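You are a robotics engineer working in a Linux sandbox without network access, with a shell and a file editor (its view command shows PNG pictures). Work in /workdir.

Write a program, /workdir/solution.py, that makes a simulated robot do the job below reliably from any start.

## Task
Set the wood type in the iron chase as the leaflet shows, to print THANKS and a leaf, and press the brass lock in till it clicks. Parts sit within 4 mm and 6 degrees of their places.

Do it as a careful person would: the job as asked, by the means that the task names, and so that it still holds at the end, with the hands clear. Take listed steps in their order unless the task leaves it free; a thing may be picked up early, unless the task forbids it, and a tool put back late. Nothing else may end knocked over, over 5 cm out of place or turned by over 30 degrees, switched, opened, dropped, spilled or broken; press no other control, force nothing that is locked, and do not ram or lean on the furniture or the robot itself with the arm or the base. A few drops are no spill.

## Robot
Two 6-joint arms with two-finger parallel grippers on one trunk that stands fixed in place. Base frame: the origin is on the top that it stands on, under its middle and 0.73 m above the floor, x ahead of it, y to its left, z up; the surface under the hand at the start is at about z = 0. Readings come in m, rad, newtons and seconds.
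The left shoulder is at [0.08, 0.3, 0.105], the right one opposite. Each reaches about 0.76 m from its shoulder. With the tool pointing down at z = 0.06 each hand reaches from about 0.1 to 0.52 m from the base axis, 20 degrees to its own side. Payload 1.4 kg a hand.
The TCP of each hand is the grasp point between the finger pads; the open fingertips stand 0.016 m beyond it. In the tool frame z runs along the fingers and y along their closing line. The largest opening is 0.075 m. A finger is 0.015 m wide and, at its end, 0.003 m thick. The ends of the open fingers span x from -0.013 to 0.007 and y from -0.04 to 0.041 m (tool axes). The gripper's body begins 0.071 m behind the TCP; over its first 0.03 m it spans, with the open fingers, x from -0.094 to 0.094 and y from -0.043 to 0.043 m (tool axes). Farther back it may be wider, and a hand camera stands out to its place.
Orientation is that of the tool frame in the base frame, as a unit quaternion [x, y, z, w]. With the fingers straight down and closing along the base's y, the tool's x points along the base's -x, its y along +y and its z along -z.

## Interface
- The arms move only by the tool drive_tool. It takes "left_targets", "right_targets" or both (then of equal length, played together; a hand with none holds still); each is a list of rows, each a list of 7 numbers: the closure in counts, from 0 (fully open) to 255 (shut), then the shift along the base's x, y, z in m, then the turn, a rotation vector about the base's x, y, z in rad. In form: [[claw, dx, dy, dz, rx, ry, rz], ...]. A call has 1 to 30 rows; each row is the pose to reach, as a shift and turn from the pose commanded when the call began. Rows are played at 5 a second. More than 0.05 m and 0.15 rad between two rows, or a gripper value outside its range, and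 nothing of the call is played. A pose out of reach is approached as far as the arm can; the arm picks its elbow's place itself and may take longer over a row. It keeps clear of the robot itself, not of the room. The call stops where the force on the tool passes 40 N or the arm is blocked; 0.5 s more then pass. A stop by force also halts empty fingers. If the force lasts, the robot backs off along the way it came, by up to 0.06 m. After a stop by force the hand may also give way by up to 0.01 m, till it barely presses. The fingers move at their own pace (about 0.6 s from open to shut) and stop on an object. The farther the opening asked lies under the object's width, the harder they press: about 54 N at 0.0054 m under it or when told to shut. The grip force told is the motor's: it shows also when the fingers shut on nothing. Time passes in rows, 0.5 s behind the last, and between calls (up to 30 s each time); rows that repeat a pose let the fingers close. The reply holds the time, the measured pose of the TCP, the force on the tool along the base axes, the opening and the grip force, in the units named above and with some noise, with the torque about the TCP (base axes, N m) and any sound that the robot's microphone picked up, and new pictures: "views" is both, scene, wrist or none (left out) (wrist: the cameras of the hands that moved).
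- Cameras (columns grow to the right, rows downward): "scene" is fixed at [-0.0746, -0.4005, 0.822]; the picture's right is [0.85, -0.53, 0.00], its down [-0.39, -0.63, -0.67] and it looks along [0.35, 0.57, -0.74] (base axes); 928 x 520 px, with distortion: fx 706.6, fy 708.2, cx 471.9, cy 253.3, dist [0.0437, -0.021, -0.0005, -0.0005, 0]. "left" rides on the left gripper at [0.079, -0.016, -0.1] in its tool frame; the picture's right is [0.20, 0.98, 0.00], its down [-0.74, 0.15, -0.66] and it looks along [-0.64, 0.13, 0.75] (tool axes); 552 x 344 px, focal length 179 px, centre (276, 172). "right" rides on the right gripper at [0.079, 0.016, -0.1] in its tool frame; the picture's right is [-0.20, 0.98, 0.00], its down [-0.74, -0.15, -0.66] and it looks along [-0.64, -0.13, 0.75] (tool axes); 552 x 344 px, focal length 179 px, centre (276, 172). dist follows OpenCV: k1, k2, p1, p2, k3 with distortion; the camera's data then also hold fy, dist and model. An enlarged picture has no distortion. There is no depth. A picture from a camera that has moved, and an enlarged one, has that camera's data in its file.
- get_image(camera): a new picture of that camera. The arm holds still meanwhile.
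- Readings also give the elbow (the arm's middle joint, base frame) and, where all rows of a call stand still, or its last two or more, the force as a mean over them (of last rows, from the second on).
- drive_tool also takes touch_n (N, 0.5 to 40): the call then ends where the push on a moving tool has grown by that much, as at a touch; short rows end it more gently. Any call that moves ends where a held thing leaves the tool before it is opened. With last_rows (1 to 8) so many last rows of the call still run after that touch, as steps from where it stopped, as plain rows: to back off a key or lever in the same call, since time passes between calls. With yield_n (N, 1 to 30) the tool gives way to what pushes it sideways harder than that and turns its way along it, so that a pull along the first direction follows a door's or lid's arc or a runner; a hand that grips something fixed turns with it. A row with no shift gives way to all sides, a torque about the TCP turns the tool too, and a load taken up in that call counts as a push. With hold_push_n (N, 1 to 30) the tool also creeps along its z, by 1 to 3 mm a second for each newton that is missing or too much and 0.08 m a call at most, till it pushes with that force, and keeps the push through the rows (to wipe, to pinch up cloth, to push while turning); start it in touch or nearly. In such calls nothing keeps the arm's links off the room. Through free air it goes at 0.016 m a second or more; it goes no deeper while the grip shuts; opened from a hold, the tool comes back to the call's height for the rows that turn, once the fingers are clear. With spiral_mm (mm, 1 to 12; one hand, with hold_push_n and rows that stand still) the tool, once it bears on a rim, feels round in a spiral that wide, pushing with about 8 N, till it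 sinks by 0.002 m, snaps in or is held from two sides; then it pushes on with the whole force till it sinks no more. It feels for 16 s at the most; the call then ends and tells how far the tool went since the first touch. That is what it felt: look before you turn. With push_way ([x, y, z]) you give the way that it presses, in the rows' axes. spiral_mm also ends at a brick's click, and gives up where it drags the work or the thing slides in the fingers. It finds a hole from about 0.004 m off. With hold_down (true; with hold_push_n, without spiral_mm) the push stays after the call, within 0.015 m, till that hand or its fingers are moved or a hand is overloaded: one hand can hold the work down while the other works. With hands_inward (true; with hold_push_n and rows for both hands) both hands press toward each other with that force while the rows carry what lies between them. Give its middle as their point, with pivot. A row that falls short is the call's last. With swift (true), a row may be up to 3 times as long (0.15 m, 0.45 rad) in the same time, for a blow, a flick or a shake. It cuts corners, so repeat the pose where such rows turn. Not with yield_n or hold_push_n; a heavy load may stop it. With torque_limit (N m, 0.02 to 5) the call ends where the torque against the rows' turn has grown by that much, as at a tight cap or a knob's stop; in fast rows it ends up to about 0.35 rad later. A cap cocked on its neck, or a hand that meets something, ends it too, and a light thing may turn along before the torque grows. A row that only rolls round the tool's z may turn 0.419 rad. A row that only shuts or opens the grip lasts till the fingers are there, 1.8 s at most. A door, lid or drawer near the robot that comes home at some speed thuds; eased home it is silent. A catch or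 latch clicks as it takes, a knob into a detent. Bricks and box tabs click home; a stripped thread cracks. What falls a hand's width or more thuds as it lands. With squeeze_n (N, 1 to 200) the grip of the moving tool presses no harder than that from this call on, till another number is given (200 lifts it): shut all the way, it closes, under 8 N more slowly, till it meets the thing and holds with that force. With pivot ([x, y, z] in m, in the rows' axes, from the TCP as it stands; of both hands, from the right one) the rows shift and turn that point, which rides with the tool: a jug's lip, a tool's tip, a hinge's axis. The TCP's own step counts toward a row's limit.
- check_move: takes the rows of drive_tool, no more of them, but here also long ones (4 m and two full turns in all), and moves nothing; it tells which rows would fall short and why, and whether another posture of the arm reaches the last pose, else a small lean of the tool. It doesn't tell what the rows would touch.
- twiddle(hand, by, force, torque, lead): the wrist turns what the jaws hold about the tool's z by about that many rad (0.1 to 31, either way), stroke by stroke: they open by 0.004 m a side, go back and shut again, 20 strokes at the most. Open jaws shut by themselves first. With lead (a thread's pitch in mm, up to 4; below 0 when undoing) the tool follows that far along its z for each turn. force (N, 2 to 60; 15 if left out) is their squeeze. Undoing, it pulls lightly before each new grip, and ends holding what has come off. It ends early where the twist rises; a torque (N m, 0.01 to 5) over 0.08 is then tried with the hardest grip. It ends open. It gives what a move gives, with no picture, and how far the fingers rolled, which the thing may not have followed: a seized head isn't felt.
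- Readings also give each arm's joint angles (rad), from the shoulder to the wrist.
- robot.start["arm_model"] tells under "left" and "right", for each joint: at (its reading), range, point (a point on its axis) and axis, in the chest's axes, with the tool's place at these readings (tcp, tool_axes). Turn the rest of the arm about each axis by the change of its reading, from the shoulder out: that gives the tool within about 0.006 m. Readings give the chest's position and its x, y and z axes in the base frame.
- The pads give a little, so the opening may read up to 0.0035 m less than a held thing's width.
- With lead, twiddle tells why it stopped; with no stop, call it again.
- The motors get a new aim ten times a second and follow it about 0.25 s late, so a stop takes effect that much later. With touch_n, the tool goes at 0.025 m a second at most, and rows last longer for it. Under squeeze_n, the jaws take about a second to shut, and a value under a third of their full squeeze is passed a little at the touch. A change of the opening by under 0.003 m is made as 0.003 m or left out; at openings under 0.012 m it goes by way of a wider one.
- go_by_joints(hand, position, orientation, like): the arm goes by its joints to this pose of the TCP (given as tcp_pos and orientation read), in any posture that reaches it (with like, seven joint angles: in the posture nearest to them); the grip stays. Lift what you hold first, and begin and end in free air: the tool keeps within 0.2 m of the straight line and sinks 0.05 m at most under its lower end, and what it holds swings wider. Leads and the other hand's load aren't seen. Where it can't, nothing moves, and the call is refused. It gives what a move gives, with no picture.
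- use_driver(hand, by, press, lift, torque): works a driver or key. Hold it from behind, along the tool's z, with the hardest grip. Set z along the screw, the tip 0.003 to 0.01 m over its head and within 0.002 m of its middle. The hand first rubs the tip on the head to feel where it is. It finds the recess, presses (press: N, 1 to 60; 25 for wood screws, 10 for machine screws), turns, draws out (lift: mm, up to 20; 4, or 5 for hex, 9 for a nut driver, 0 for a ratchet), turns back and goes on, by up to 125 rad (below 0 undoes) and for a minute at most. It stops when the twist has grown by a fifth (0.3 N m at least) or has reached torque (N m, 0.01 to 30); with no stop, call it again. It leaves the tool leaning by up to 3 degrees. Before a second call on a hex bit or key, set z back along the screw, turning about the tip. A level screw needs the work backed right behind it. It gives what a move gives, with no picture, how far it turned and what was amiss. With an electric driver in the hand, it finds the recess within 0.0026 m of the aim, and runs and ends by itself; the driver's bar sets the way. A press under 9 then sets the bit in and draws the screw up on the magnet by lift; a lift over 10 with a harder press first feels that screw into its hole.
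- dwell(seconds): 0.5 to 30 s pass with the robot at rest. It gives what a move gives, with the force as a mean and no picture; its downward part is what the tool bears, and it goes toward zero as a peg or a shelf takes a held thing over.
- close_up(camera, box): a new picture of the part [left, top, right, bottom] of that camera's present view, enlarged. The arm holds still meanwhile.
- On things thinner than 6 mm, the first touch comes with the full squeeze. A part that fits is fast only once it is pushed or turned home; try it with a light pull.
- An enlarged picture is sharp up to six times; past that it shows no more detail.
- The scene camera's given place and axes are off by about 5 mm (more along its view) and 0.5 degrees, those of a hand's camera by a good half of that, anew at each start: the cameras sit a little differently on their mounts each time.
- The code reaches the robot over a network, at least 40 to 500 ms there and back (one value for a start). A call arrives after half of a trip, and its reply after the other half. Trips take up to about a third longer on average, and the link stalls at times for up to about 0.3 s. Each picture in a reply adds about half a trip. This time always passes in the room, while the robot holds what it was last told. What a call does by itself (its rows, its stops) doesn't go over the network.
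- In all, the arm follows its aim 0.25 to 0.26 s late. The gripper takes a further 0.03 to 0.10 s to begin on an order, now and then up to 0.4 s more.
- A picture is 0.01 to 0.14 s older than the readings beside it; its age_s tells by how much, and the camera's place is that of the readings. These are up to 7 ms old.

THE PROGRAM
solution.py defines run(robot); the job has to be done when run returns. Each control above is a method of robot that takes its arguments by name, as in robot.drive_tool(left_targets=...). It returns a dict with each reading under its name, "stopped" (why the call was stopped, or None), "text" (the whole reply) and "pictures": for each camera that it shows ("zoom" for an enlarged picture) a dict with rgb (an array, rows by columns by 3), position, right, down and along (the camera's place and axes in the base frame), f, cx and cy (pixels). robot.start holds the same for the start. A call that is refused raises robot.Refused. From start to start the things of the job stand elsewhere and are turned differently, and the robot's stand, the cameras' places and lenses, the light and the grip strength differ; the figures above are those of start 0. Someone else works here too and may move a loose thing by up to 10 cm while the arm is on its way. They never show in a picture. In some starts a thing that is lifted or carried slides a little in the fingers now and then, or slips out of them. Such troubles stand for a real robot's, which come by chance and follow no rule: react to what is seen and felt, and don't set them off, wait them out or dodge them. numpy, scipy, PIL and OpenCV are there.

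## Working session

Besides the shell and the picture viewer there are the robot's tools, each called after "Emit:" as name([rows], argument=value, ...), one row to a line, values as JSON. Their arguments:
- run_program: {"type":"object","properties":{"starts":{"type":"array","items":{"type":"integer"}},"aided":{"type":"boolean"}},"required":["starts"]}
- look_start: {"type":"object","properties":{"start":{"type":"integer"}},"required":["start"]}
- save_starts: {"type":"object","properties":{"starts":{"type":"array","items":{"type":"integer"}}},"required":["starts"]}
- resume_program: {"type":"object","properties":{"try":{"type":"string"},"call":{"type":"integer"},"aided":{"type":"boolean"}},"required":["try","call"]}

Start 0 reads:
clock: 0.0
left_tcp_pos: [0.3976, 0.2972, 0.1043]
left_orientation: [0.0, 1.0, -0.002, -0.011]
left_force: [-0.2, -1.0, 0.7]
left_wrist_torque: [0.03, -0.01, 0.0]
left_opening: 0.075
left_grip_force: 0.0
left_joint angles: [0.005, 0.449, 0.0, 1.36, 1.354, 1.567, 0.005]
left_elbow: [0.1941, 0.2989, 0.3429]
right_tcp_pos: [0.3979, -0.2972, 0.1206]
right_orientation: [0.0, 1.0, 0.001, -0.014]
right_force: [0.4, 0.0, -0.7]
right_wrist_torque: [-0.01, 0.06, 0.03]
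right_opening: 0.075
right_grip_force: 0.0
right_joint angles: [0.007, 0.459, 0.0, 1.279, 1.431, 1.567, 0.007]
right_elbow: [0.1971, -0.299, 0.342]
chest position: [-0.0, 0.0001, 0.105]
chest axes: [[1.0, 0.0, 0.0], [0.0, 1.0, 0.0], [0.0, 0.0, 1.0]]
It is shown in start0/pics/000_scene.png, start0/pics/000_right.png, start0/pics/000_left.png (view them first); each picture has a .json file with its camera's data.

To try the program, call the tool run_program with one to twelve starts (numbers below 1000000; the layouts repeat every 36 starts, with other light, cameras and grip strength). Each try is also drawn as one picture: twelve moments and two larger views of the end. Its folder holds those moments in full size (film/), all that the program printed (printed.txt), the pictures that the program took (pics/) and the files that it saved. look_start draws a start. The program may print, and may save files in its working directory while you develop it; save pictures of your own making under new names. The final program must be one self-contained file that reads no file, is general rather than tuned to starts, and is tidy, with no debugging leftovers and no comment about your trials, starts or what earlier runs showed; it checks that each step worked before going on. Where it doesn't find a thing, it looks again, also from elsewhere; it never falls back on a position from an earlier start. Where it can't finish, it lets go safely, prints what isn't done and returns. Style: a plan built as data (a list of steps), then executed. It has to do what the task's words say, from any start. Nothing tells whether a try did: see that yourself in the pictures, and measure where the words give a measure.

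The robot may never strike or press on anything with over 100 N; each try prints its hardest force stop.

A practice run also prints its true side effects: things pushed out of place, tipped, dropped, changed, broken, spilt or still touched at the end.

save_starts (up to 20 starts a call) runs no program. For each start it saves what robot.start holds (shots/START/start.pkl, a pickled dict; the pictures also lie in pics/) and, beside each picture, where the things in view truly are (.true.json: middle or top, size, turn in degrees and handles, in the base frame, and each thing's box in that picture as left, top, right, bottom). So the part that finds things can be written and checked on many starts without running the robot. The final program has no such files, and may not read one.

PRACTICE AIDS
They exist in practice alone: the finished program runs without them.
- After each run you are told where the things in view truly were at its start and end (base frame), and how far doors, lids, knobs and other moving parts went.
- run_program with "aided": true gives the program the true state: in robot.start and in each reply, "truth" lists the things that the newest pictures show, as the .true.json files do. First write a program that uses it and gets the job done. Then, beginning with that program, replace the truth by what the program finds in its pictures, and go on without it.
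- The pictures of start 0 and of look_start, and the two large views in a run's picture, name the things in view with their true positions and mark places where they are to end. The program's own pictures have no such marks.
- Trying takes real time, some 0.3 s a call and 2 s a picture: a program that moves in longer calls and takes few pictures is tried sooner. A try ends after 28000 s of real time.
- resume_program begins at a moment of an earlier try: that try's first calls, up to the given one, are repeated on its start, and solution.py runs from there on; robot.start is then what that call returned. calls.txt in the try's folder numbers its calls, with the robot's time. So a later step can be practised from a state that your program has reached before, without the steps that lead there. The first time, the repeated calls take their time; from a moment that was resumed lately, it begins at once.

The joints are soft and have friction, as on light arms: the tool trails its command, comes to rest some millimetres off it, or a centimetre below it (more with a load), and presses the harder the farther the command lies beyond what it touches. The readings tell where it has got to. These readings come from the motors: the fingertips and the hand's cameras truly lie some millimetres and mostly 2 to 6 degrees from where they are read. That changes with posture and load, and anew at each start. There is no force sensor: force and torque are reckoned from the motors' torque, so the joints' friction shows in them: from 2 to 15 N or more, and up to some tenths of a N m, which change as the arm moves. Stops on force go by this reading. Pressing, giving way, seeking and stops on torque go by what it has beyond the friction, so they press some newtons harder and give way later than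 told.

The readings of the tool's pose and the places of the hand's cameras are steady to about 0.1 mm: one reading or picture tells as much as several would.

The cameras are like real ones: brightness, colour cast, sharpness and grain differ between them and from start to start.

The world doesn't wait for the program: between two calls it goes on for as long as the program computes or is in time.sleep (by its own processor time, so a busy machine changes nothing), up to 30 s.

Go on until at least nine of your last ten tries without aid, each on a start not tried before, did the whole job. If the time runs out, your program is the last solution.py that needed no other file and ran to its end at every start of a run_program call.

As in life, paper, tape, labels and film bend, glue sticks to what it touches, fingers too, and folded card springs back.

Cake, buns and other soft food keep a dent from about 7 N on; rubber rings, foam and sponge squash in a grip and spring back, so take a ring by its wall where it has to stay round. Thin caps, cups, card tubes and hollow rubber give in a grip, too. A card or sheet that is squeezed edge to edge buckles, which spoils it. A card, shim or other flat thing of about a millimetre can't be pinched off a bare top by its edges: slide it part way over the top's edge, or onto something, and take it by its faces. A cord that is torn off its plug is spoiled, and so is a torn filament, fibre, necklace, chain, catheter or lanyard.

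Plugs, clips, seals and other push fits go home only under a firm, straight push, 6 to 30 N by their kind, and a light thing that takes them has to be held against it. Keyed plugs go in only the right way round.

```bash
cd /workdir; ls -laR . | head -50; cat start0/pics/*.json; nproc; free -g; python3 -c "import numpy, scipy, cv2, PIL; print(numpy.__version__, scipy.__version__, cv2.__version__, PIL.__version__)"; pip list 2>/dev/null
```

```text
.:
total 16
drwxr-xr-x  4 agent agent 4096 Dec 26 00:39 .
drwxr-xr-x 22 root  root  4096 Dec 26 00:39 ..
drwxr-xr-x  2 agent agent 4096 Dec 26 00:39 pics
drwxr-xr-x  3 agent agent 4096 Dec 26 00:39 start0

./pics:
total 8
drwxr-xr-x 2 agent agent 4096 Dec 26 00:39 .
drwxr-xr-x 4 agent agent 4096 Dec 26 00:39 ..

./start0:
total 12
drwxr-xr-x 3 agent agent 4096 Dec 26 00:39 .
drwxr-xr-x 4 agent agent 4096 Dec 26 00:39 ..
drwxr-xr-x 2 agent agent 4096 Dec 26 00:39 pics

./start0/pics:
total 1240
drwxr-xr-x 2 agent agent   4096 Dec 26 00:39 .
drwxr-xr-x 3 agent agent   4096 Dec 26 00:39 ..
-rw-r--r-- 1 agent agent    196 Jan  1  1970 000_left.json
-rw-r--r-- 1 agent agent 294365 Jan  1  1970 000_left.png
-rw-r--r-- 1 agent agent    200 Jan  1  1970 000_right.json
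-rw-r--r-- 1 agent agent 246365 Jan  1  1970 000_right.png
-rw-r--r-- 1 agent agent    276 Jan  1  1970 000_scene.json
-rw-r--r-- 1 agent agent 700761 Jan  1  1970 000_scene.png
{"position": [0.3209, 0.2818, 0.2059], "right": [-0.2027, 0.9793, 0.0027], "down": [0.7522, 0.154, 0.6406], "along": [0.6268, 0.132, -0.7679], "f": 178.8, "cx": 276.0, "cy": 172.0, "age_s": 0.021}{"position": [0.3222, -0.2804, 0.223], "right": [0.2032, 0.9792, -0.0026], "down": [0.7569, -0.1555, 0.6348], "along": [0.6211, -0.1309, -0.7727], "f": 178.8, "cx": 276.0, "cy": 172.0, "age_s": 0.041}{"position": [-0.0746, -0.4005, 0.822], "right": [0.8487, -0.5288, 0.0], "down": [-0.3919, -0.629, -0.6714], "along": [0.355, 0.5698, -0.7411], "f": 706.6, "cx": 471.9, "cy": 253.3, "fy": 708.2, "dist": [0.0437, -0.021, -0.0005, -0.0005, 0], "model": "radial", "age_s": 0.029}2
               total        used        free      shared  buff/cache   available
Mem:               3           0           3           0           0           3
Swap:              0           0           0
2.3.5 1.16.1 4.12.0 12.3.0
```

View /workdir/start0/pics/000_scene.png

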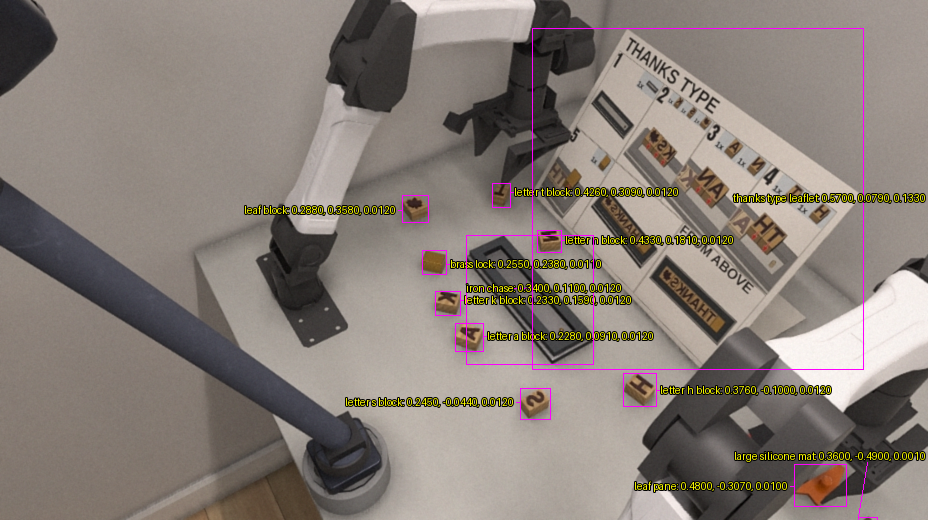

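View /workdir/start0/pics/000_right.png

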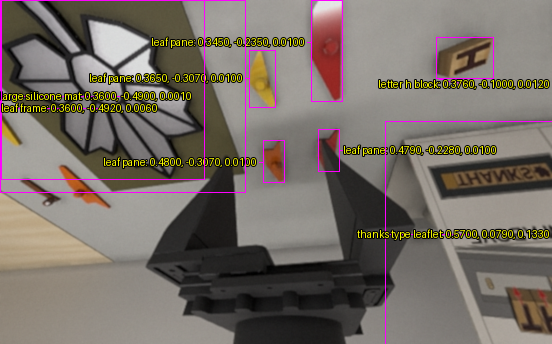

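View /workdir/start0/pics/000_left.png

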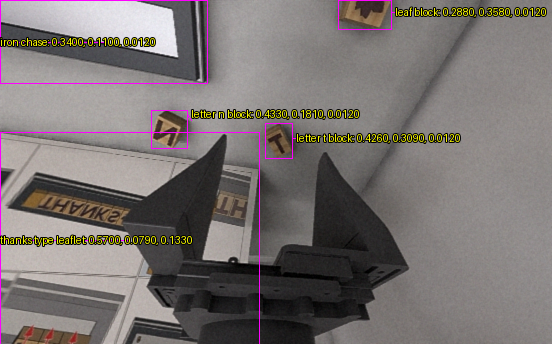

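Emit:
save_starts(starts=[0,1,2,3,4,5,6,7,8,9,10,11,12,13,14,15,16,17,18,19])

```text
shots/0: start.pkl, pics/000_scene.true.json, pics/000_right.true.json, pics/000_left.true.json
shots/1: start.pkl, pics/000_scene.true.json, pics/000_right.true.json, pics/000_left.true.json
shots/2: start.pkl, pics/000_scene.true.json, pics/000_right.true.json, pics/000_left.true.json
shots/3: start.pkl, pics/000_scene.true.json, pics/000_right.true.json, pics/000_left.true.json
shots/4: start.pkl, pics/000_scene.true.json, pics/000_right.true.json, pics/000_left.true.json
shots/5: start.pkl, pics/000_scene.true.json, pics/000_right.true.json, pics/000_left.true.json
shots/6: start.pkl, pics/000_scene.true.json, pics/000_right.true.json, pics/000_left.true.json
shots/7: start.pkl, pics/000_scene.true.json, pics/000_right.true.json, pics/000_left.true.json
shots/8: start.pkl, pics/000_scene.true.json, pics/000_right.true.json, pics/000_left.true.json
shots/9: start.pkl, pics/000_scene.true.json, pics/000_right.true.json, pics/000_left.true.json
shots/10: start.pkl, pics/000_scene.true.json, pics/000_right.true.json, pics/000_left.true.json
shots/11: start.pkl, pics/000_scene.true.json, pics/000_right.true.json, pics/000_left.true.json
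shots/12: start.pkl, pics/000_scene.true.json, pics/000_right.true.json, pics/000_left.true.json
shots/13: start.pkl, pics/000_scene.true.json, pics/000_right.true.json, pics/000_left.true.json
shots/14: start.pkl, pics/000_scene.true.json, pics/000_right.true.json, pics/000_left.true.json
shots/15: start.pkl, pics/000_scene.true.json, pics/000_right.true.json, pics/000_left.true.json
shots/16: start.pkl, pics/000_scene.true.json, pics/000_right.true.json, pics/000_left.true.json
shots/17: start.pkl, pics/000_scene.true.json, pics/000_right.true.json, pics/000_left.true.json
shots/18: start.pkl, pics/000_scene.true.json, pics/000_right.true.json, pics/000_left.true.json
shots/19: start.pkl, pics/000_scene.true.json, pics/000_right.true.json, pics/000_left.true.json
```

```bash
cd /workdir; cat > solution.py <<'EOF'
import numpy as np, pickle
def run(robot):
    print(robot.start.keys())
    print(robot.start['text'])
    print(robot.start['arm_model'])
    print(robot.start.get('truth'))
    print([m for m in dir(robot) if not m.startswith('__')])
    for box in ([530,20,870,380],[570,50,730,200],[620,80,790,240],[700,140,860,300],[530,110,660,290],[630,220,780,360],[455,225,610,370],[400,180,500,360],[410,240,460,285]):
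        r = robot.close_up(camera='scene', box=box)
        p = r['pictures']['zoom']
        print({k:(v if k!='rgb' else v.shape) for k,v in p.items()})
    print(r['text'])
    print(r.keys())
EOF
```

```text
(no output)
```

Emit:
run_program(starts=[0], aided=true)

```text
start 0: the program ran to its end; ended at 3 s after 9 calls; force stops 0; side effects: none; picture: runs/002_start0/film.png
truly, at the start (base frame, m): leaf block middle [0.288, 0.358, 0.012], turned -1.0 degrees; letter s block middle [0.245, -0.044, 0.012], turned 90.0 degrees; letter k block middle [0.233, 0.159, 0.012], turned 44.0 degrees; letter n block middle [0.433, 0.181, 0.012], turned 67.0 degrees; letter a block middle [0.228, 0.091, 0.012], turned 36.0 degrees; letter h block middle [0.376, -0.1, 0.012], turned -167.0 degrees; letter t block middle [0.426, 0.309, 0.012], turned 128.0 degrees; brass lock middle [0.255, 0.238, 0.011], turned -138.0 degrees; leaf pane middle [0.365, -0.307, 0.01], turned -165.0 degrees; leaf pane middle [0.48, -0.307, 0.01], turned 35.0 degrees; leaf pane middle [0.345, -0.235, 0.01], turned 91.0 degrees; leaf pane middle [0.479, -0.228, 0.01], turned 134.0 degrees; iron chase middle [0.34, 0.11, 0.012], turned -90.0 degrees; large silicone mat middle [0.36, -0.49, 0.001], turned -90.0 degrees; leaf frame middle [0.36, -0.492, 0.006], turned -90.0 degrees; thanks type leaflet middle [0.57, 0.079, 0.133], turned -91.0 degrees
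truly, at the end (base frame, m): leaf block middle [0.288, 0.358, 0.012], turned -1.0 degrees; letter s block middle [0.245, -0.044, 0.012], turned 90.0 degrees; letter k block middle [0.233, 0.159, 0.012], turned 44.0 degrees; letter n block middle [0.433, 0.181, 0.012], turned 67.0 degrees; letter a block middle [0.228, 0.091, 0.012], turned 36.0 degrees; letter h block middle [0.376, -0.1, 0.012], turned -167.0 degrees; letter t block middle [0.426, 0.309, 0.012], turned 128.0 degrees; brass lock middle [0.255, 0.238, 0.011], turned -138.0 degrees; leaf pane middle [0.365, -0.307, 0.01], turned -165.0 degrees; leaf pane middle [0.48, -0.307, 0.01], turned 35.0 degrees; leaf pane middle [0.345, -0.235, 0.01], turned 91.0 degrees; leaf pane middle [0.479, -0.228, 0.01], turned 134.0 degrees; iron chase middle [0.34, 0.11, 0.012], turned -90.0 degrees; large silicone mat middle [0.36, -0.49, 0.001], turned -90.0 degrees; leaf frame middle [0.36, -0.492, 0.006], turned -90.0 degrees; thanks type leaflet middle [0.57, 0.079, 0.133], turned -91.0 degrees
tart']
{'position': array([-0.0746, -0.4005,  0.822 ]), 'right': array([ 0.8487, -0.5288,  0.    ]), 'down': array([-0.3919, -0.629 , -0.6714]), 'along': array([ 0.355 ,  0.5698, -0.7411]), 'f': 1023.8, 'cx': 234.1, 'cy': 335.4, 'age_s': 0.026, 'rgb': (518, 928, 3)}
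{'position': array([-0.0746, -0.4005,  0.822 ]), 'right': array([ 0.8487, -0.5288,  0.    ]), 'down': array([-0.3919, -0.629 , -0.6714]), 'along': array([ 0.355 ,  0.5698, -0.7411]), 'f': 2457.0, 'cx': -152.4, 'cy': 702.0, 'age_s': 0.029, 'rgb': (518, 928, 3)}
{'position': array([-0.0746, -0.4005,  0.822 ]), 'right': array([ 0.8487, -0.5288,  0.    ]), 'down': array([-0.3919, -0.629 , -0.6714]), 'along': array([ 0.355 ,  0.5698, -0.7411]), 'f': 2303.8, 'cx': -291.4, 'cy': 561.1, 'age_s': 0.049, 'rgb': (518, 928, 3)}
{'position': array([-0.0746, -0.4005,  0.822 ]), 'right': array([ 0.8487, -0.5288,  0.    ]), 'down': array([-0.3919, -0.629 , -0.6714]), 'along': array([ 0.355 ,  0.5698, -0.7411]), 'f': 2305.0, 'cx': -532.7, 'cy': 366.7, 'age_s': 0.031, 'rgb': (518, 928, 3)}
{'position': array([-0.0746, -0.4005,  0.822 ]), 'right': array([ 0.8487, -0.5288,  0.    ]), 'down': array([-0.3919, -0.629 , -0.6714]), 'along': array([ 0.355 ,  0.5698, -0.7411]), 'f': 2043.8, 'cx': 108.9, 'cy': 412.5, 'age_s': 0.034, 'rgb': (518, 928, 3)}
{'position': array([-0.0746, -0.4005,  0.822 ]), 'right': array([ 0.8487, -0.5288,  0.    ]), 'down': array([-0.3919, -0.629 , -0.6714]), 'along': array([ 0.355 ,  0.5698, -0.7411]), 'f': 2630.2, 'cx': -399.1, 'cy': 123.1, 'age_s': 0.044, 'rgb': (518, 928, 3)}
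{'position': array([-0.0746, -0.4005,  0.822 ]), 'right': array([ 0.8487, -0.5288,  0.    ]), 'down': array([-0.3919, -0.629 , -0.6714]), 'along': array([ 0.355 ,  0.5698, -0.7411]), 'f': 2534.1, 'cx': 247.0, 'cy': 101.2, 'age_s': 0.023, 'rgb': (518, 928, 3)}
{'position': array([-0.0746, -0.4005,  0.822 ]), 'right': array([ 0.8487, -0.5288,  0.    ]), 'down': array([-0.3919, -0.629 , -0.6714]), 'along': array([ 0.355 ,  0.5698, -0.7411]), 'f': 2041.0, 'cx': 527.1, 'cy': 210.9, 'age_s': 0.023, 'rgb': (518, 928, 3)}
{'position': array([-0.0746, -0.4005,  0.822 ]), 'right': array([ 0.8487, -0.5288,  0.    ]), 'down': array([-0.3919, -0.629 , -0.6714]), 'along': array([ 0.355 ,  0.5698, -0.7411]), 'f': 8156.6, 'cx': 889.4, 'cy': 153.3, 'age_s': 0.019, 'rgb': (518, 928, 3)}
11.54 times; it has an f, cx and cy of its own
dict_keys(['stopped', 'text', '11.54 times; it has an f, cx and cy of its own', 'truth', 'pictures'])
```

```bash
cd /workdir; ls -R runs | head -60; cat runs/002_start0/printed.txt | head -60; cat runs/002_start0/calls.txt; cat shots/0/pics/000_scene.true.json; ls shots/0 shots/0/pics
```

```text
runs:
002_start0

runs/002_start0:
calls.txt
film
film.png
pics
printed.txt
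solution.py

runs/002_start0/film:
00_0s.png
01_0s.png
02_0s.png
03_0s.png
04_0s.png
05_0s.png
06_3s.png
07_3s.png
08_3s.png
09_3s.png
10_3s.png
11_3s.png

runs/002_start0/pics:
000_left.json
000_left.png
000_right.json
000_right.png
000_scene.json
000_scene.png
001_zoom.json
001_zoom.png
002_zoom.json
002_zoom.png
003_zoom.json
003_zoom.png
004_zoom.json
004_zoom.png
005_zoom.json
005_zoom.png
006_zoom.json
006_zoom.png
007_zoom.json
007_zoom.png
008_zoom.json
008_zoom.png
009_zoom.json
009_zoom.png
dict_keys(['stopped', 'text', 'clock', 'left_tcp_pos', 'left_orientation', 'left_force', 'left_wrist_torque', 'left_opening', 'left_grip_force', 'left_joint angles', 'left_elbow', 'right_tcp_pos', 'right_orientation', 'right_force', 'right_wrist_torque', 'right_opening', 'right_grip_force', 'right_joint angles', 'right_elbow', 'chest position', 'chest axes', 'truth', 'pictures', 'arm_model'])
clock: 0.0
left_tcp_pos: [0.3976, 0.2972, 0.1043]
left_orientation: [0.0, 1.0, -0.002, -0.011]
left_force: [-0.2, -1.0, 0.7]
left_wrist_torque: [0.03, -0.01, 0.0]
left_opening: 0.075
left_grip_force: 0.0
left_joint angles: [0.005, 0.449, 0.0, 1.36, 1.354, 1.567, 0.005]
left_elbow: [0.1941, 0.2989, 0.3429]
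right_tcp_pos: [0.3979, -0.2972, 0.1206]
right_orientation: [0.0, 1.0, 0.001, -0.014]
right_force: [0.4, 0.0, -0.7]
right_wrist_torque: [-0.01, 0.06, 0.03]
right_opening: 0.075
right_grip_force: 0.0
right_joint angles: [0.007, 0.459, 0.0, 1.279, 1.431, 1.567, 0.007]
right_elbow: [0.1971, -0.299, 0.342]
chest position: [-0.0, 0.0001, 0.105]
chest axes: [[1.0, 0.0, 0.0], [0.0, 1.0, 0.0], [0.0, 0.0, 1.0]]
{'left': {'at': [0.00593, 0.44768, 0.0, 1.36048, 1.35455, 1.568, 0.00559], 'range': [[-2.58309, 3.01942], [-1.53589, 2.05949], [0.0, 0.0], [0.03491, 3.05433], [-1.53589, 1.53589], [0.03491, 3.10669], [-2.05949, 2.05949]], 'point': [[0.06, 0.3, -0.0409], [0.08, 0.2999, 0.0], [0.08, 0.2999, 0.0], [0.1943, 0.2992, 0.238], [0.4465, 0.2977, 0.2387], [0.4845, 0.2975, 0.1639], [0.4442, 0.2976, 0.1294]], 'axis': [[0.0, 0.0, -1.0], [0.0059, 1.0, 0.0], [0.0, 0.0, 0.0], [0.0059, 1.0, 0.0], [0.0059, 1.0, 0.0], [0.9998, -0.0059, -0.0211], [0.0211, 0.0027, 0.9998]], 'slides': [False, False, False, False, False, False, False], 'tcp': [0.3975, 0.2973, -0.0006], 'tool_axes': [[-0.9998, 0.0003, 0.0211], [0.0002, 1.0, -0.0027], [-0.0211, -0.0027, -0.9998]]}, 'right': {'at': [0.00611, 0.45972, 0.0, 1.27985, 1.43082, 1.56818, 0.00681], 'range': [[-2.58309, 3.01942], [-1.53589, 2.05949], [0.0, 0.0], [0.03491, 3.05433], [-1.53589, 1.53589], [0.03491, 3.10669], [-2.05949, 2.05949]], 'point': [[0.06, -0.3, -0.0409], [0.08, -0.2999, 0.0], [0.08, -0.2999, 0.0], [0.1971, -0.2991, 0.2366], [0.4487, -0.2976, 0.2547], [0.4861, -0.2974, 0.1795], [0.4456, -0.2975, 0.1454]], 'axis': [[0.0, 0.0, 1.0], [-0.0062, 1.0, 0.0], [0.0, 0.0, 0.0], [-0.0062, 1.0, 0.0], [-0.0062, 1.0, 0.0], [-0.9996, -0.0062, 0.0288], [-0.0288, 0.0025, -0.9996]], 'slides': [False, False, False, False, False, False, False], 'tcp': [0.3978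, -0.2972, 0.0157], 'tool_axes': [[-0.9996, 0.0006, 0.0288], [0.0007, 1.0, 0.0025], [-0.0288, 0.0025, -0.9996]]}}
[{'name': 'leaf block', 'centre': [0.288, 0.358, 0.012], 'size': [0.03, 0.032, 0.023], 'yaw': -1.0, 'tilt': 0, 'foot_top_z': [0.0, 0.023]}, {'name': 'letter s block', 'centre': [0.245, -0.044, 0.012], 'size': [0.02, 0.032, 0.023], 'yaw': 90.0, 'tilt': 0, 'foot_top_z': [0.0, 0.023]}, {'name': 'letter k block', 'centre': [0.233, 0.159, 0.012], 'size': [0.022, 0.032, 0.023], 'yaw': 44.0, 'tilt': 0, 'foot_top_z': [0.0, 0.023]}, {'name': 'letter n block', 'centre': [0.433, 0.181, 0.012], 'size': [0.024, 0.032, 0.023], 'yaw': 67.0, 'tilt': 0, 'foot_top_z': [0.0, 0.023]}, {'name': 'letter a block', 'centre': [0.228, 0.091, 0.012], 'size': [0.026, 0.032, 0.023], 'yaw': 36.0, 'tilt': 0, 'foot_top_z': [0.0, 0.023]}, {'name': 'letter h block', 'centre': [0.376, -0.1, 0.012], 'size': [0.023, 0.032, 0.023], 'yaw': -167.0, 'tilt': 0, 'foot_top_z': [0.0, 0.023]}, {'name': 'letter t block', 'centre': [0.426, 0.309, 0.012], 'size': [0.021, 0.032, 0.023], 'yaw': 128.0, 'tilt': 0, 'foot_top_z': [0.0, 0.023]}, {'name': 'brass lock', 'centre': [0.255, 0.238, 0.011], 'size': [0.022, 0.032, 0.022], 'yaw': -138.0, 'tilt': 0, 'foot_top_z': [0.0, 0.023]}, {'name': 'leaf pane', 'centre': [0.365, -0.307, 0.01], 'size': [0.058, 0.027, 0.019], 'yaw': -165.0, 'tilt': 0, 'foot_top_z': [0.0, 0.019]}, {'name': 'leaf pane', 'centre': [0.48, -0.307, 0.01], 'size': [0.063, 0.055, 0.019], 'yaw': 35.0, 'tilt': 0, 'foot_top_z': [0.0, 0.019]}, {'name': 'leaf pane', 'centre': [0.345, -0.235, 0.01], 'size': [0.032, 0.11, 0.019], 'yaw': 91.0, 'tilt': 0, 'foot_top_z': [0.0, 0.019]}, {'name': 'leaf pane', 'centre': [0.479, -0.228, 0.01], 'size': [0.067, 0.064, 0.019], 'yaw': 134.0, 'tilt': 0, 'foot_top_z':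 [0.0, 0.019]}, {'name': 'iron chase', 'centre': [0.34, 0.11, 0.012], 'size': [0.226, 0.072, 0.024], 'yaw': -90.0, 'tilt': 0, 'foot_top_z': [0.0, 0.024]}, {'name': 'large silicone mat', 'centre': [0.36, -0.49, 0.001], 'size': [0.25, 0.27, 0.002], 'yaw': -90.0, 'tilt': 0, 'foot_top_z': [0.0, 0.003]}, {'name': 'leaf frame', 'centre': [0.36, -0.492, 0.006], 'size': [0.193, 0.239, 0.007], 'yaw': -90.0, 'tilt': 0, 'foot_top_z': [0.003, 0.01]}, {'name': 'thanks type leaflet', 'centre': [0.57, 0.079, 0.133], 'size': [0.42, 0.193, 0.265], 'yaw': -91.0, 'tilt': 0, 'foot_top_z': [0.0, 0.265]}]
['Refused', '_answer', '_n', 'start']
{'position': array([-0.0746, -0.4005,  0.822 ]), 'right': array([ 0.8487, -0.5288,  0.    ]), 'down': array([-0.3919, -0.629 , -0.6714]), 'along': array([ 0.355 ,  0.5698, -0.7411]), 'f': 1023.8, 'cx': 234.1, 'cy': 335.4, 'age_s': 0.026, 'rgb': (518, 928, 3)}
{'position': array([-0.0746, -0.4005,  0.822 ]), 'right': array([ 0.8487, -0.5288,  0.    ]), 'down': array([-0.3919, -0.629 , -0.6714]), 'along': array([ 0.355 ,  0.5698, -0.7411]), 'f': 2457.0, 'cx': -152.4, 'cy': 702.0, 'age_s': 0.029, 'rgb': (518, 928, 3)}
{'position': array([-0.0746, -0.4005,  0.822 ]), 'right': array([ 0.8487, -0.5288,  0.    ]), 'down': array([-0.3919, -0.629 , -0.6714]), 'along': array([ 0.355 ,  0.5698, -0.7411]), 'f': 2303.8, 'cx': -291.4, 'cy': 561.1, 'age_s': 0.049, 'rgb': (518, 928, 3)}
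{'position': array([-0.0746, -0.4005,  0.822 ]), 'right': array([ 0.8487, -0.5288,  0.    ]), 'down': array([-0.3919, -0.629 , -0.6714]), 'along': array([ 0.355 ,  0.5698, -0.7411]), 'f': 2305.0, 'cx': -532.7, 'cy': 366.7, 'age_s': 0.031, 'rgb': (518, 928, 3)}
{'position': array([-0.0746, -0.4005,  0.822 ]), 'right': array([ 0.8487, -0.5288,  0.    ]), 'down': array([-0.3919, -0.629 , -0.6714]), 'along': array([ 0.355 ,  0.5698, -0.7411]), 'f': 2043.8, 'cx': 108.9, 'cy': 412.5, 'age_s': 0.034, 'rgb': (518, 928, 3)}
{'position': array([-0.0746, -0.4005,  0.822 ]), 'right': array([ 0.8487, -0.5288,  0.    ]), 'down': array([-0.3919, -0.629 , -0.6714]), 'along': array([ 0.355 ,  0.5698, -0.7411]), 'f': 2630.2, 'cx': -399.1, 'cy': 123.1, 'age_s': 0.044, 'rgb': (518, 928, 3)}
{'position': array([-0.0746, -0.4005,  0.822 ]), 'right': array([ 0.8487, -0.5288,  0.    ]), 'down': array([-0.3919, -0.629 , -0.6714]), 'along': array([ 0.355 ,  0.5698, -0.7411]), 'f': 2534.1, 'cx': 247.0, 'cy': 101.2, 'age_s': 0.023, 'rgb': (518, 928, 3)}
{'position': array([-0.0746, -0.4005,  0.822 ]), 'right': array([ 0.8487, -0.5288,  0.    ]), 'down': array([-0.3919, -0.629 , -0.6714]), 'along': array([ 0.355 ,  0.5698, -0.7411]), 'f': 2041.0, 'cx': 527.1, 'cy': 210.9, 'age_s': 0.023, 'rgb': (518, 928, 3)}
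{'position': array([-0.0746, -0.4005,  0.822 ]), 'right': array([ 0.8487, -0.5288,  0.    ]), 'down': array([-0.3919, -0.629 , -0.6714]), 'along': array([ 0.355 ,  0.5698, -0.7411]), 'f': 8156.6, 'cx': 889.4, 'cy': 153.3, 'age_s': 0.019, 'rgb': (518, 928, 3)}
11.54 times; it has an f, cx and cy of its own
dict_keys(['stopped', 'text', '11.54 times; it has an f, cx and cy of its own', 'truth', 'pictures'])
1 0.1 s close_up
2 0.5 s close_up
3 0.8 s close_up
4 1.2 s close_up
5 1.5 s close_up
6 1.9 s close_up
7 2.2 s close_up
8 2.6 s close_up
9 3.0 s close_up
{"time_s": 0.0, "things": [{"name": "leaf block", "centre": [0.288, 0.358, 0.012], "size": [0.03, 0.032, 0.023], "yaw": -1.0, "tilt": 0, "foot_top_z": [0.0, 0.023], "box": [402, 195, 428, 222]}, {"name": "letter s block", "centre": [0.245, -0.044, 0.012], "size": [0.02, 0.032, 0.023], "yaw": 90.0, "tilt": 0, "foot_top_z": [0.0, 0.023], "box": [520, 388, 550, 419]}, {"name": "letter k block", "centre": [0.233, 0.159, 0.012], "size": [0.022, 0.032, 0.023], "yaw": 44.0, "tilt": 0, "foot_top_z": [0.0, 0.023], "box": [435, 291, 460, 315]}, {"name": "letter n block", "centre": [0.433, 0.181, 0.012], "size": [0.024, 0.032, 0.023], "yaw": 67.0, "tilt": 0, "foot_top_z": [0.0, 0.023], "box": [537, 230, 561, 252]}, {"name": "letter a block", "centre": [0.228, 0.091, 0.012], "size": [0.026, 0.032, 0.023], "yaw": 36.0, "tilt": 0, "foot_top_z": [0.0, 0.023], "box": [455, 323, 483, 351]}, {"name": "letter h block", "centre": [0.376, -0.1, 0.012], "size": [0.023, 0.032, 0.023], "yaw": -167.0, "tilt": 0, "foot_top_z": [0.0, 0.023], "box": [623, 373, 656, 406]}, {"name": "letter t block", "centre": [0.426, 0.309, 0.012], "size": [0.021, 0.032, 0.023], "yaw": 128.0, "tilt": 0, "foot_top_z": [0.0, 0.023], "box": [492, 183, 510, 207]}, {"name":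 "brass lock", "centre": [0.255, 0.238, 0.011], "size": [0.022, 0.032, 0.022], "yaw": -138.0, "tilt": 0, "foot_top_z": [0.0, 0.023], "box": [422, 250, 446, 274]}, {"name": "leaf pane", "centre": [0.365, -0.307, 0.01], "size": [0.058, 0.027, 0.019], "yaw": -165.0, "tilt": 0, "foot_top_z": [0.0, 0.019]}, {"name": "leaf pane", "centre": [0.48, -0.307, 0.01], "size": [0.063, 0.055, 0.019], "yaw": 35.0, "tilt": 0, "foot_top_z": [0.0, 0.019], "box": [794, 464, 846, 506]}, {"name": "leaf pane", "centre": [0.345, -0.235, 0.01], "size": [0.032, 0.11, 0.019], "yaw": 91.0, "tilt": 0, "foot_top_z": [0.0, 0.019]}, {"name": "leaf pane", "centre": [0.479, -0.228, 0.01], "size": [0.067, 0.064, 0.019], "yaw": 134.0, "tilt": 0, "foot_top_z": [0.0, 0.019]}, {"name": "iron chase", "centre": [0.34, 0.11, 0.012], "size": [0.226, 0.072, 0.024], "yaw": -90.0, "tilt": 0, "foot_top_z": [0.0, 0.024], "box": [466, 235, 593, 364]}, {"name": "large silicone mat", "centre": [0.36, -0.49, 0.001], "size": [0.25, 0.27, 0.002], "yaw": -90.0, "tilt": 0, "foot_top_z": [0.0, 0.003], "box": [858, 517, 877, 525]}, {"name": "leaf frame", "centre": [0.36, -0.492, 0.006], "size": [0.193, 0.239, 0.007], "yaw": -90.0, "tilt": 0, "foot_top_z": [0.003, 0.01]}, {"name": "thanks type leaflet", "centre": [0.57, 0.079, 0.133], "size": [0.42, 0.193, 0.265], "yaw": -91.0, "tilt": 0, "foot_top_z": [0.0, 0.265], "box": [532, 28, 863, 369]}]}shots/0:
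pics
start.pkl

shots/0/pics:
000_left.json
000_left.png
000_left.true.json
000_right.json
000_right.png
000_right.true.json
000_scene.json
000_scene.png
000_scene.true.json
```

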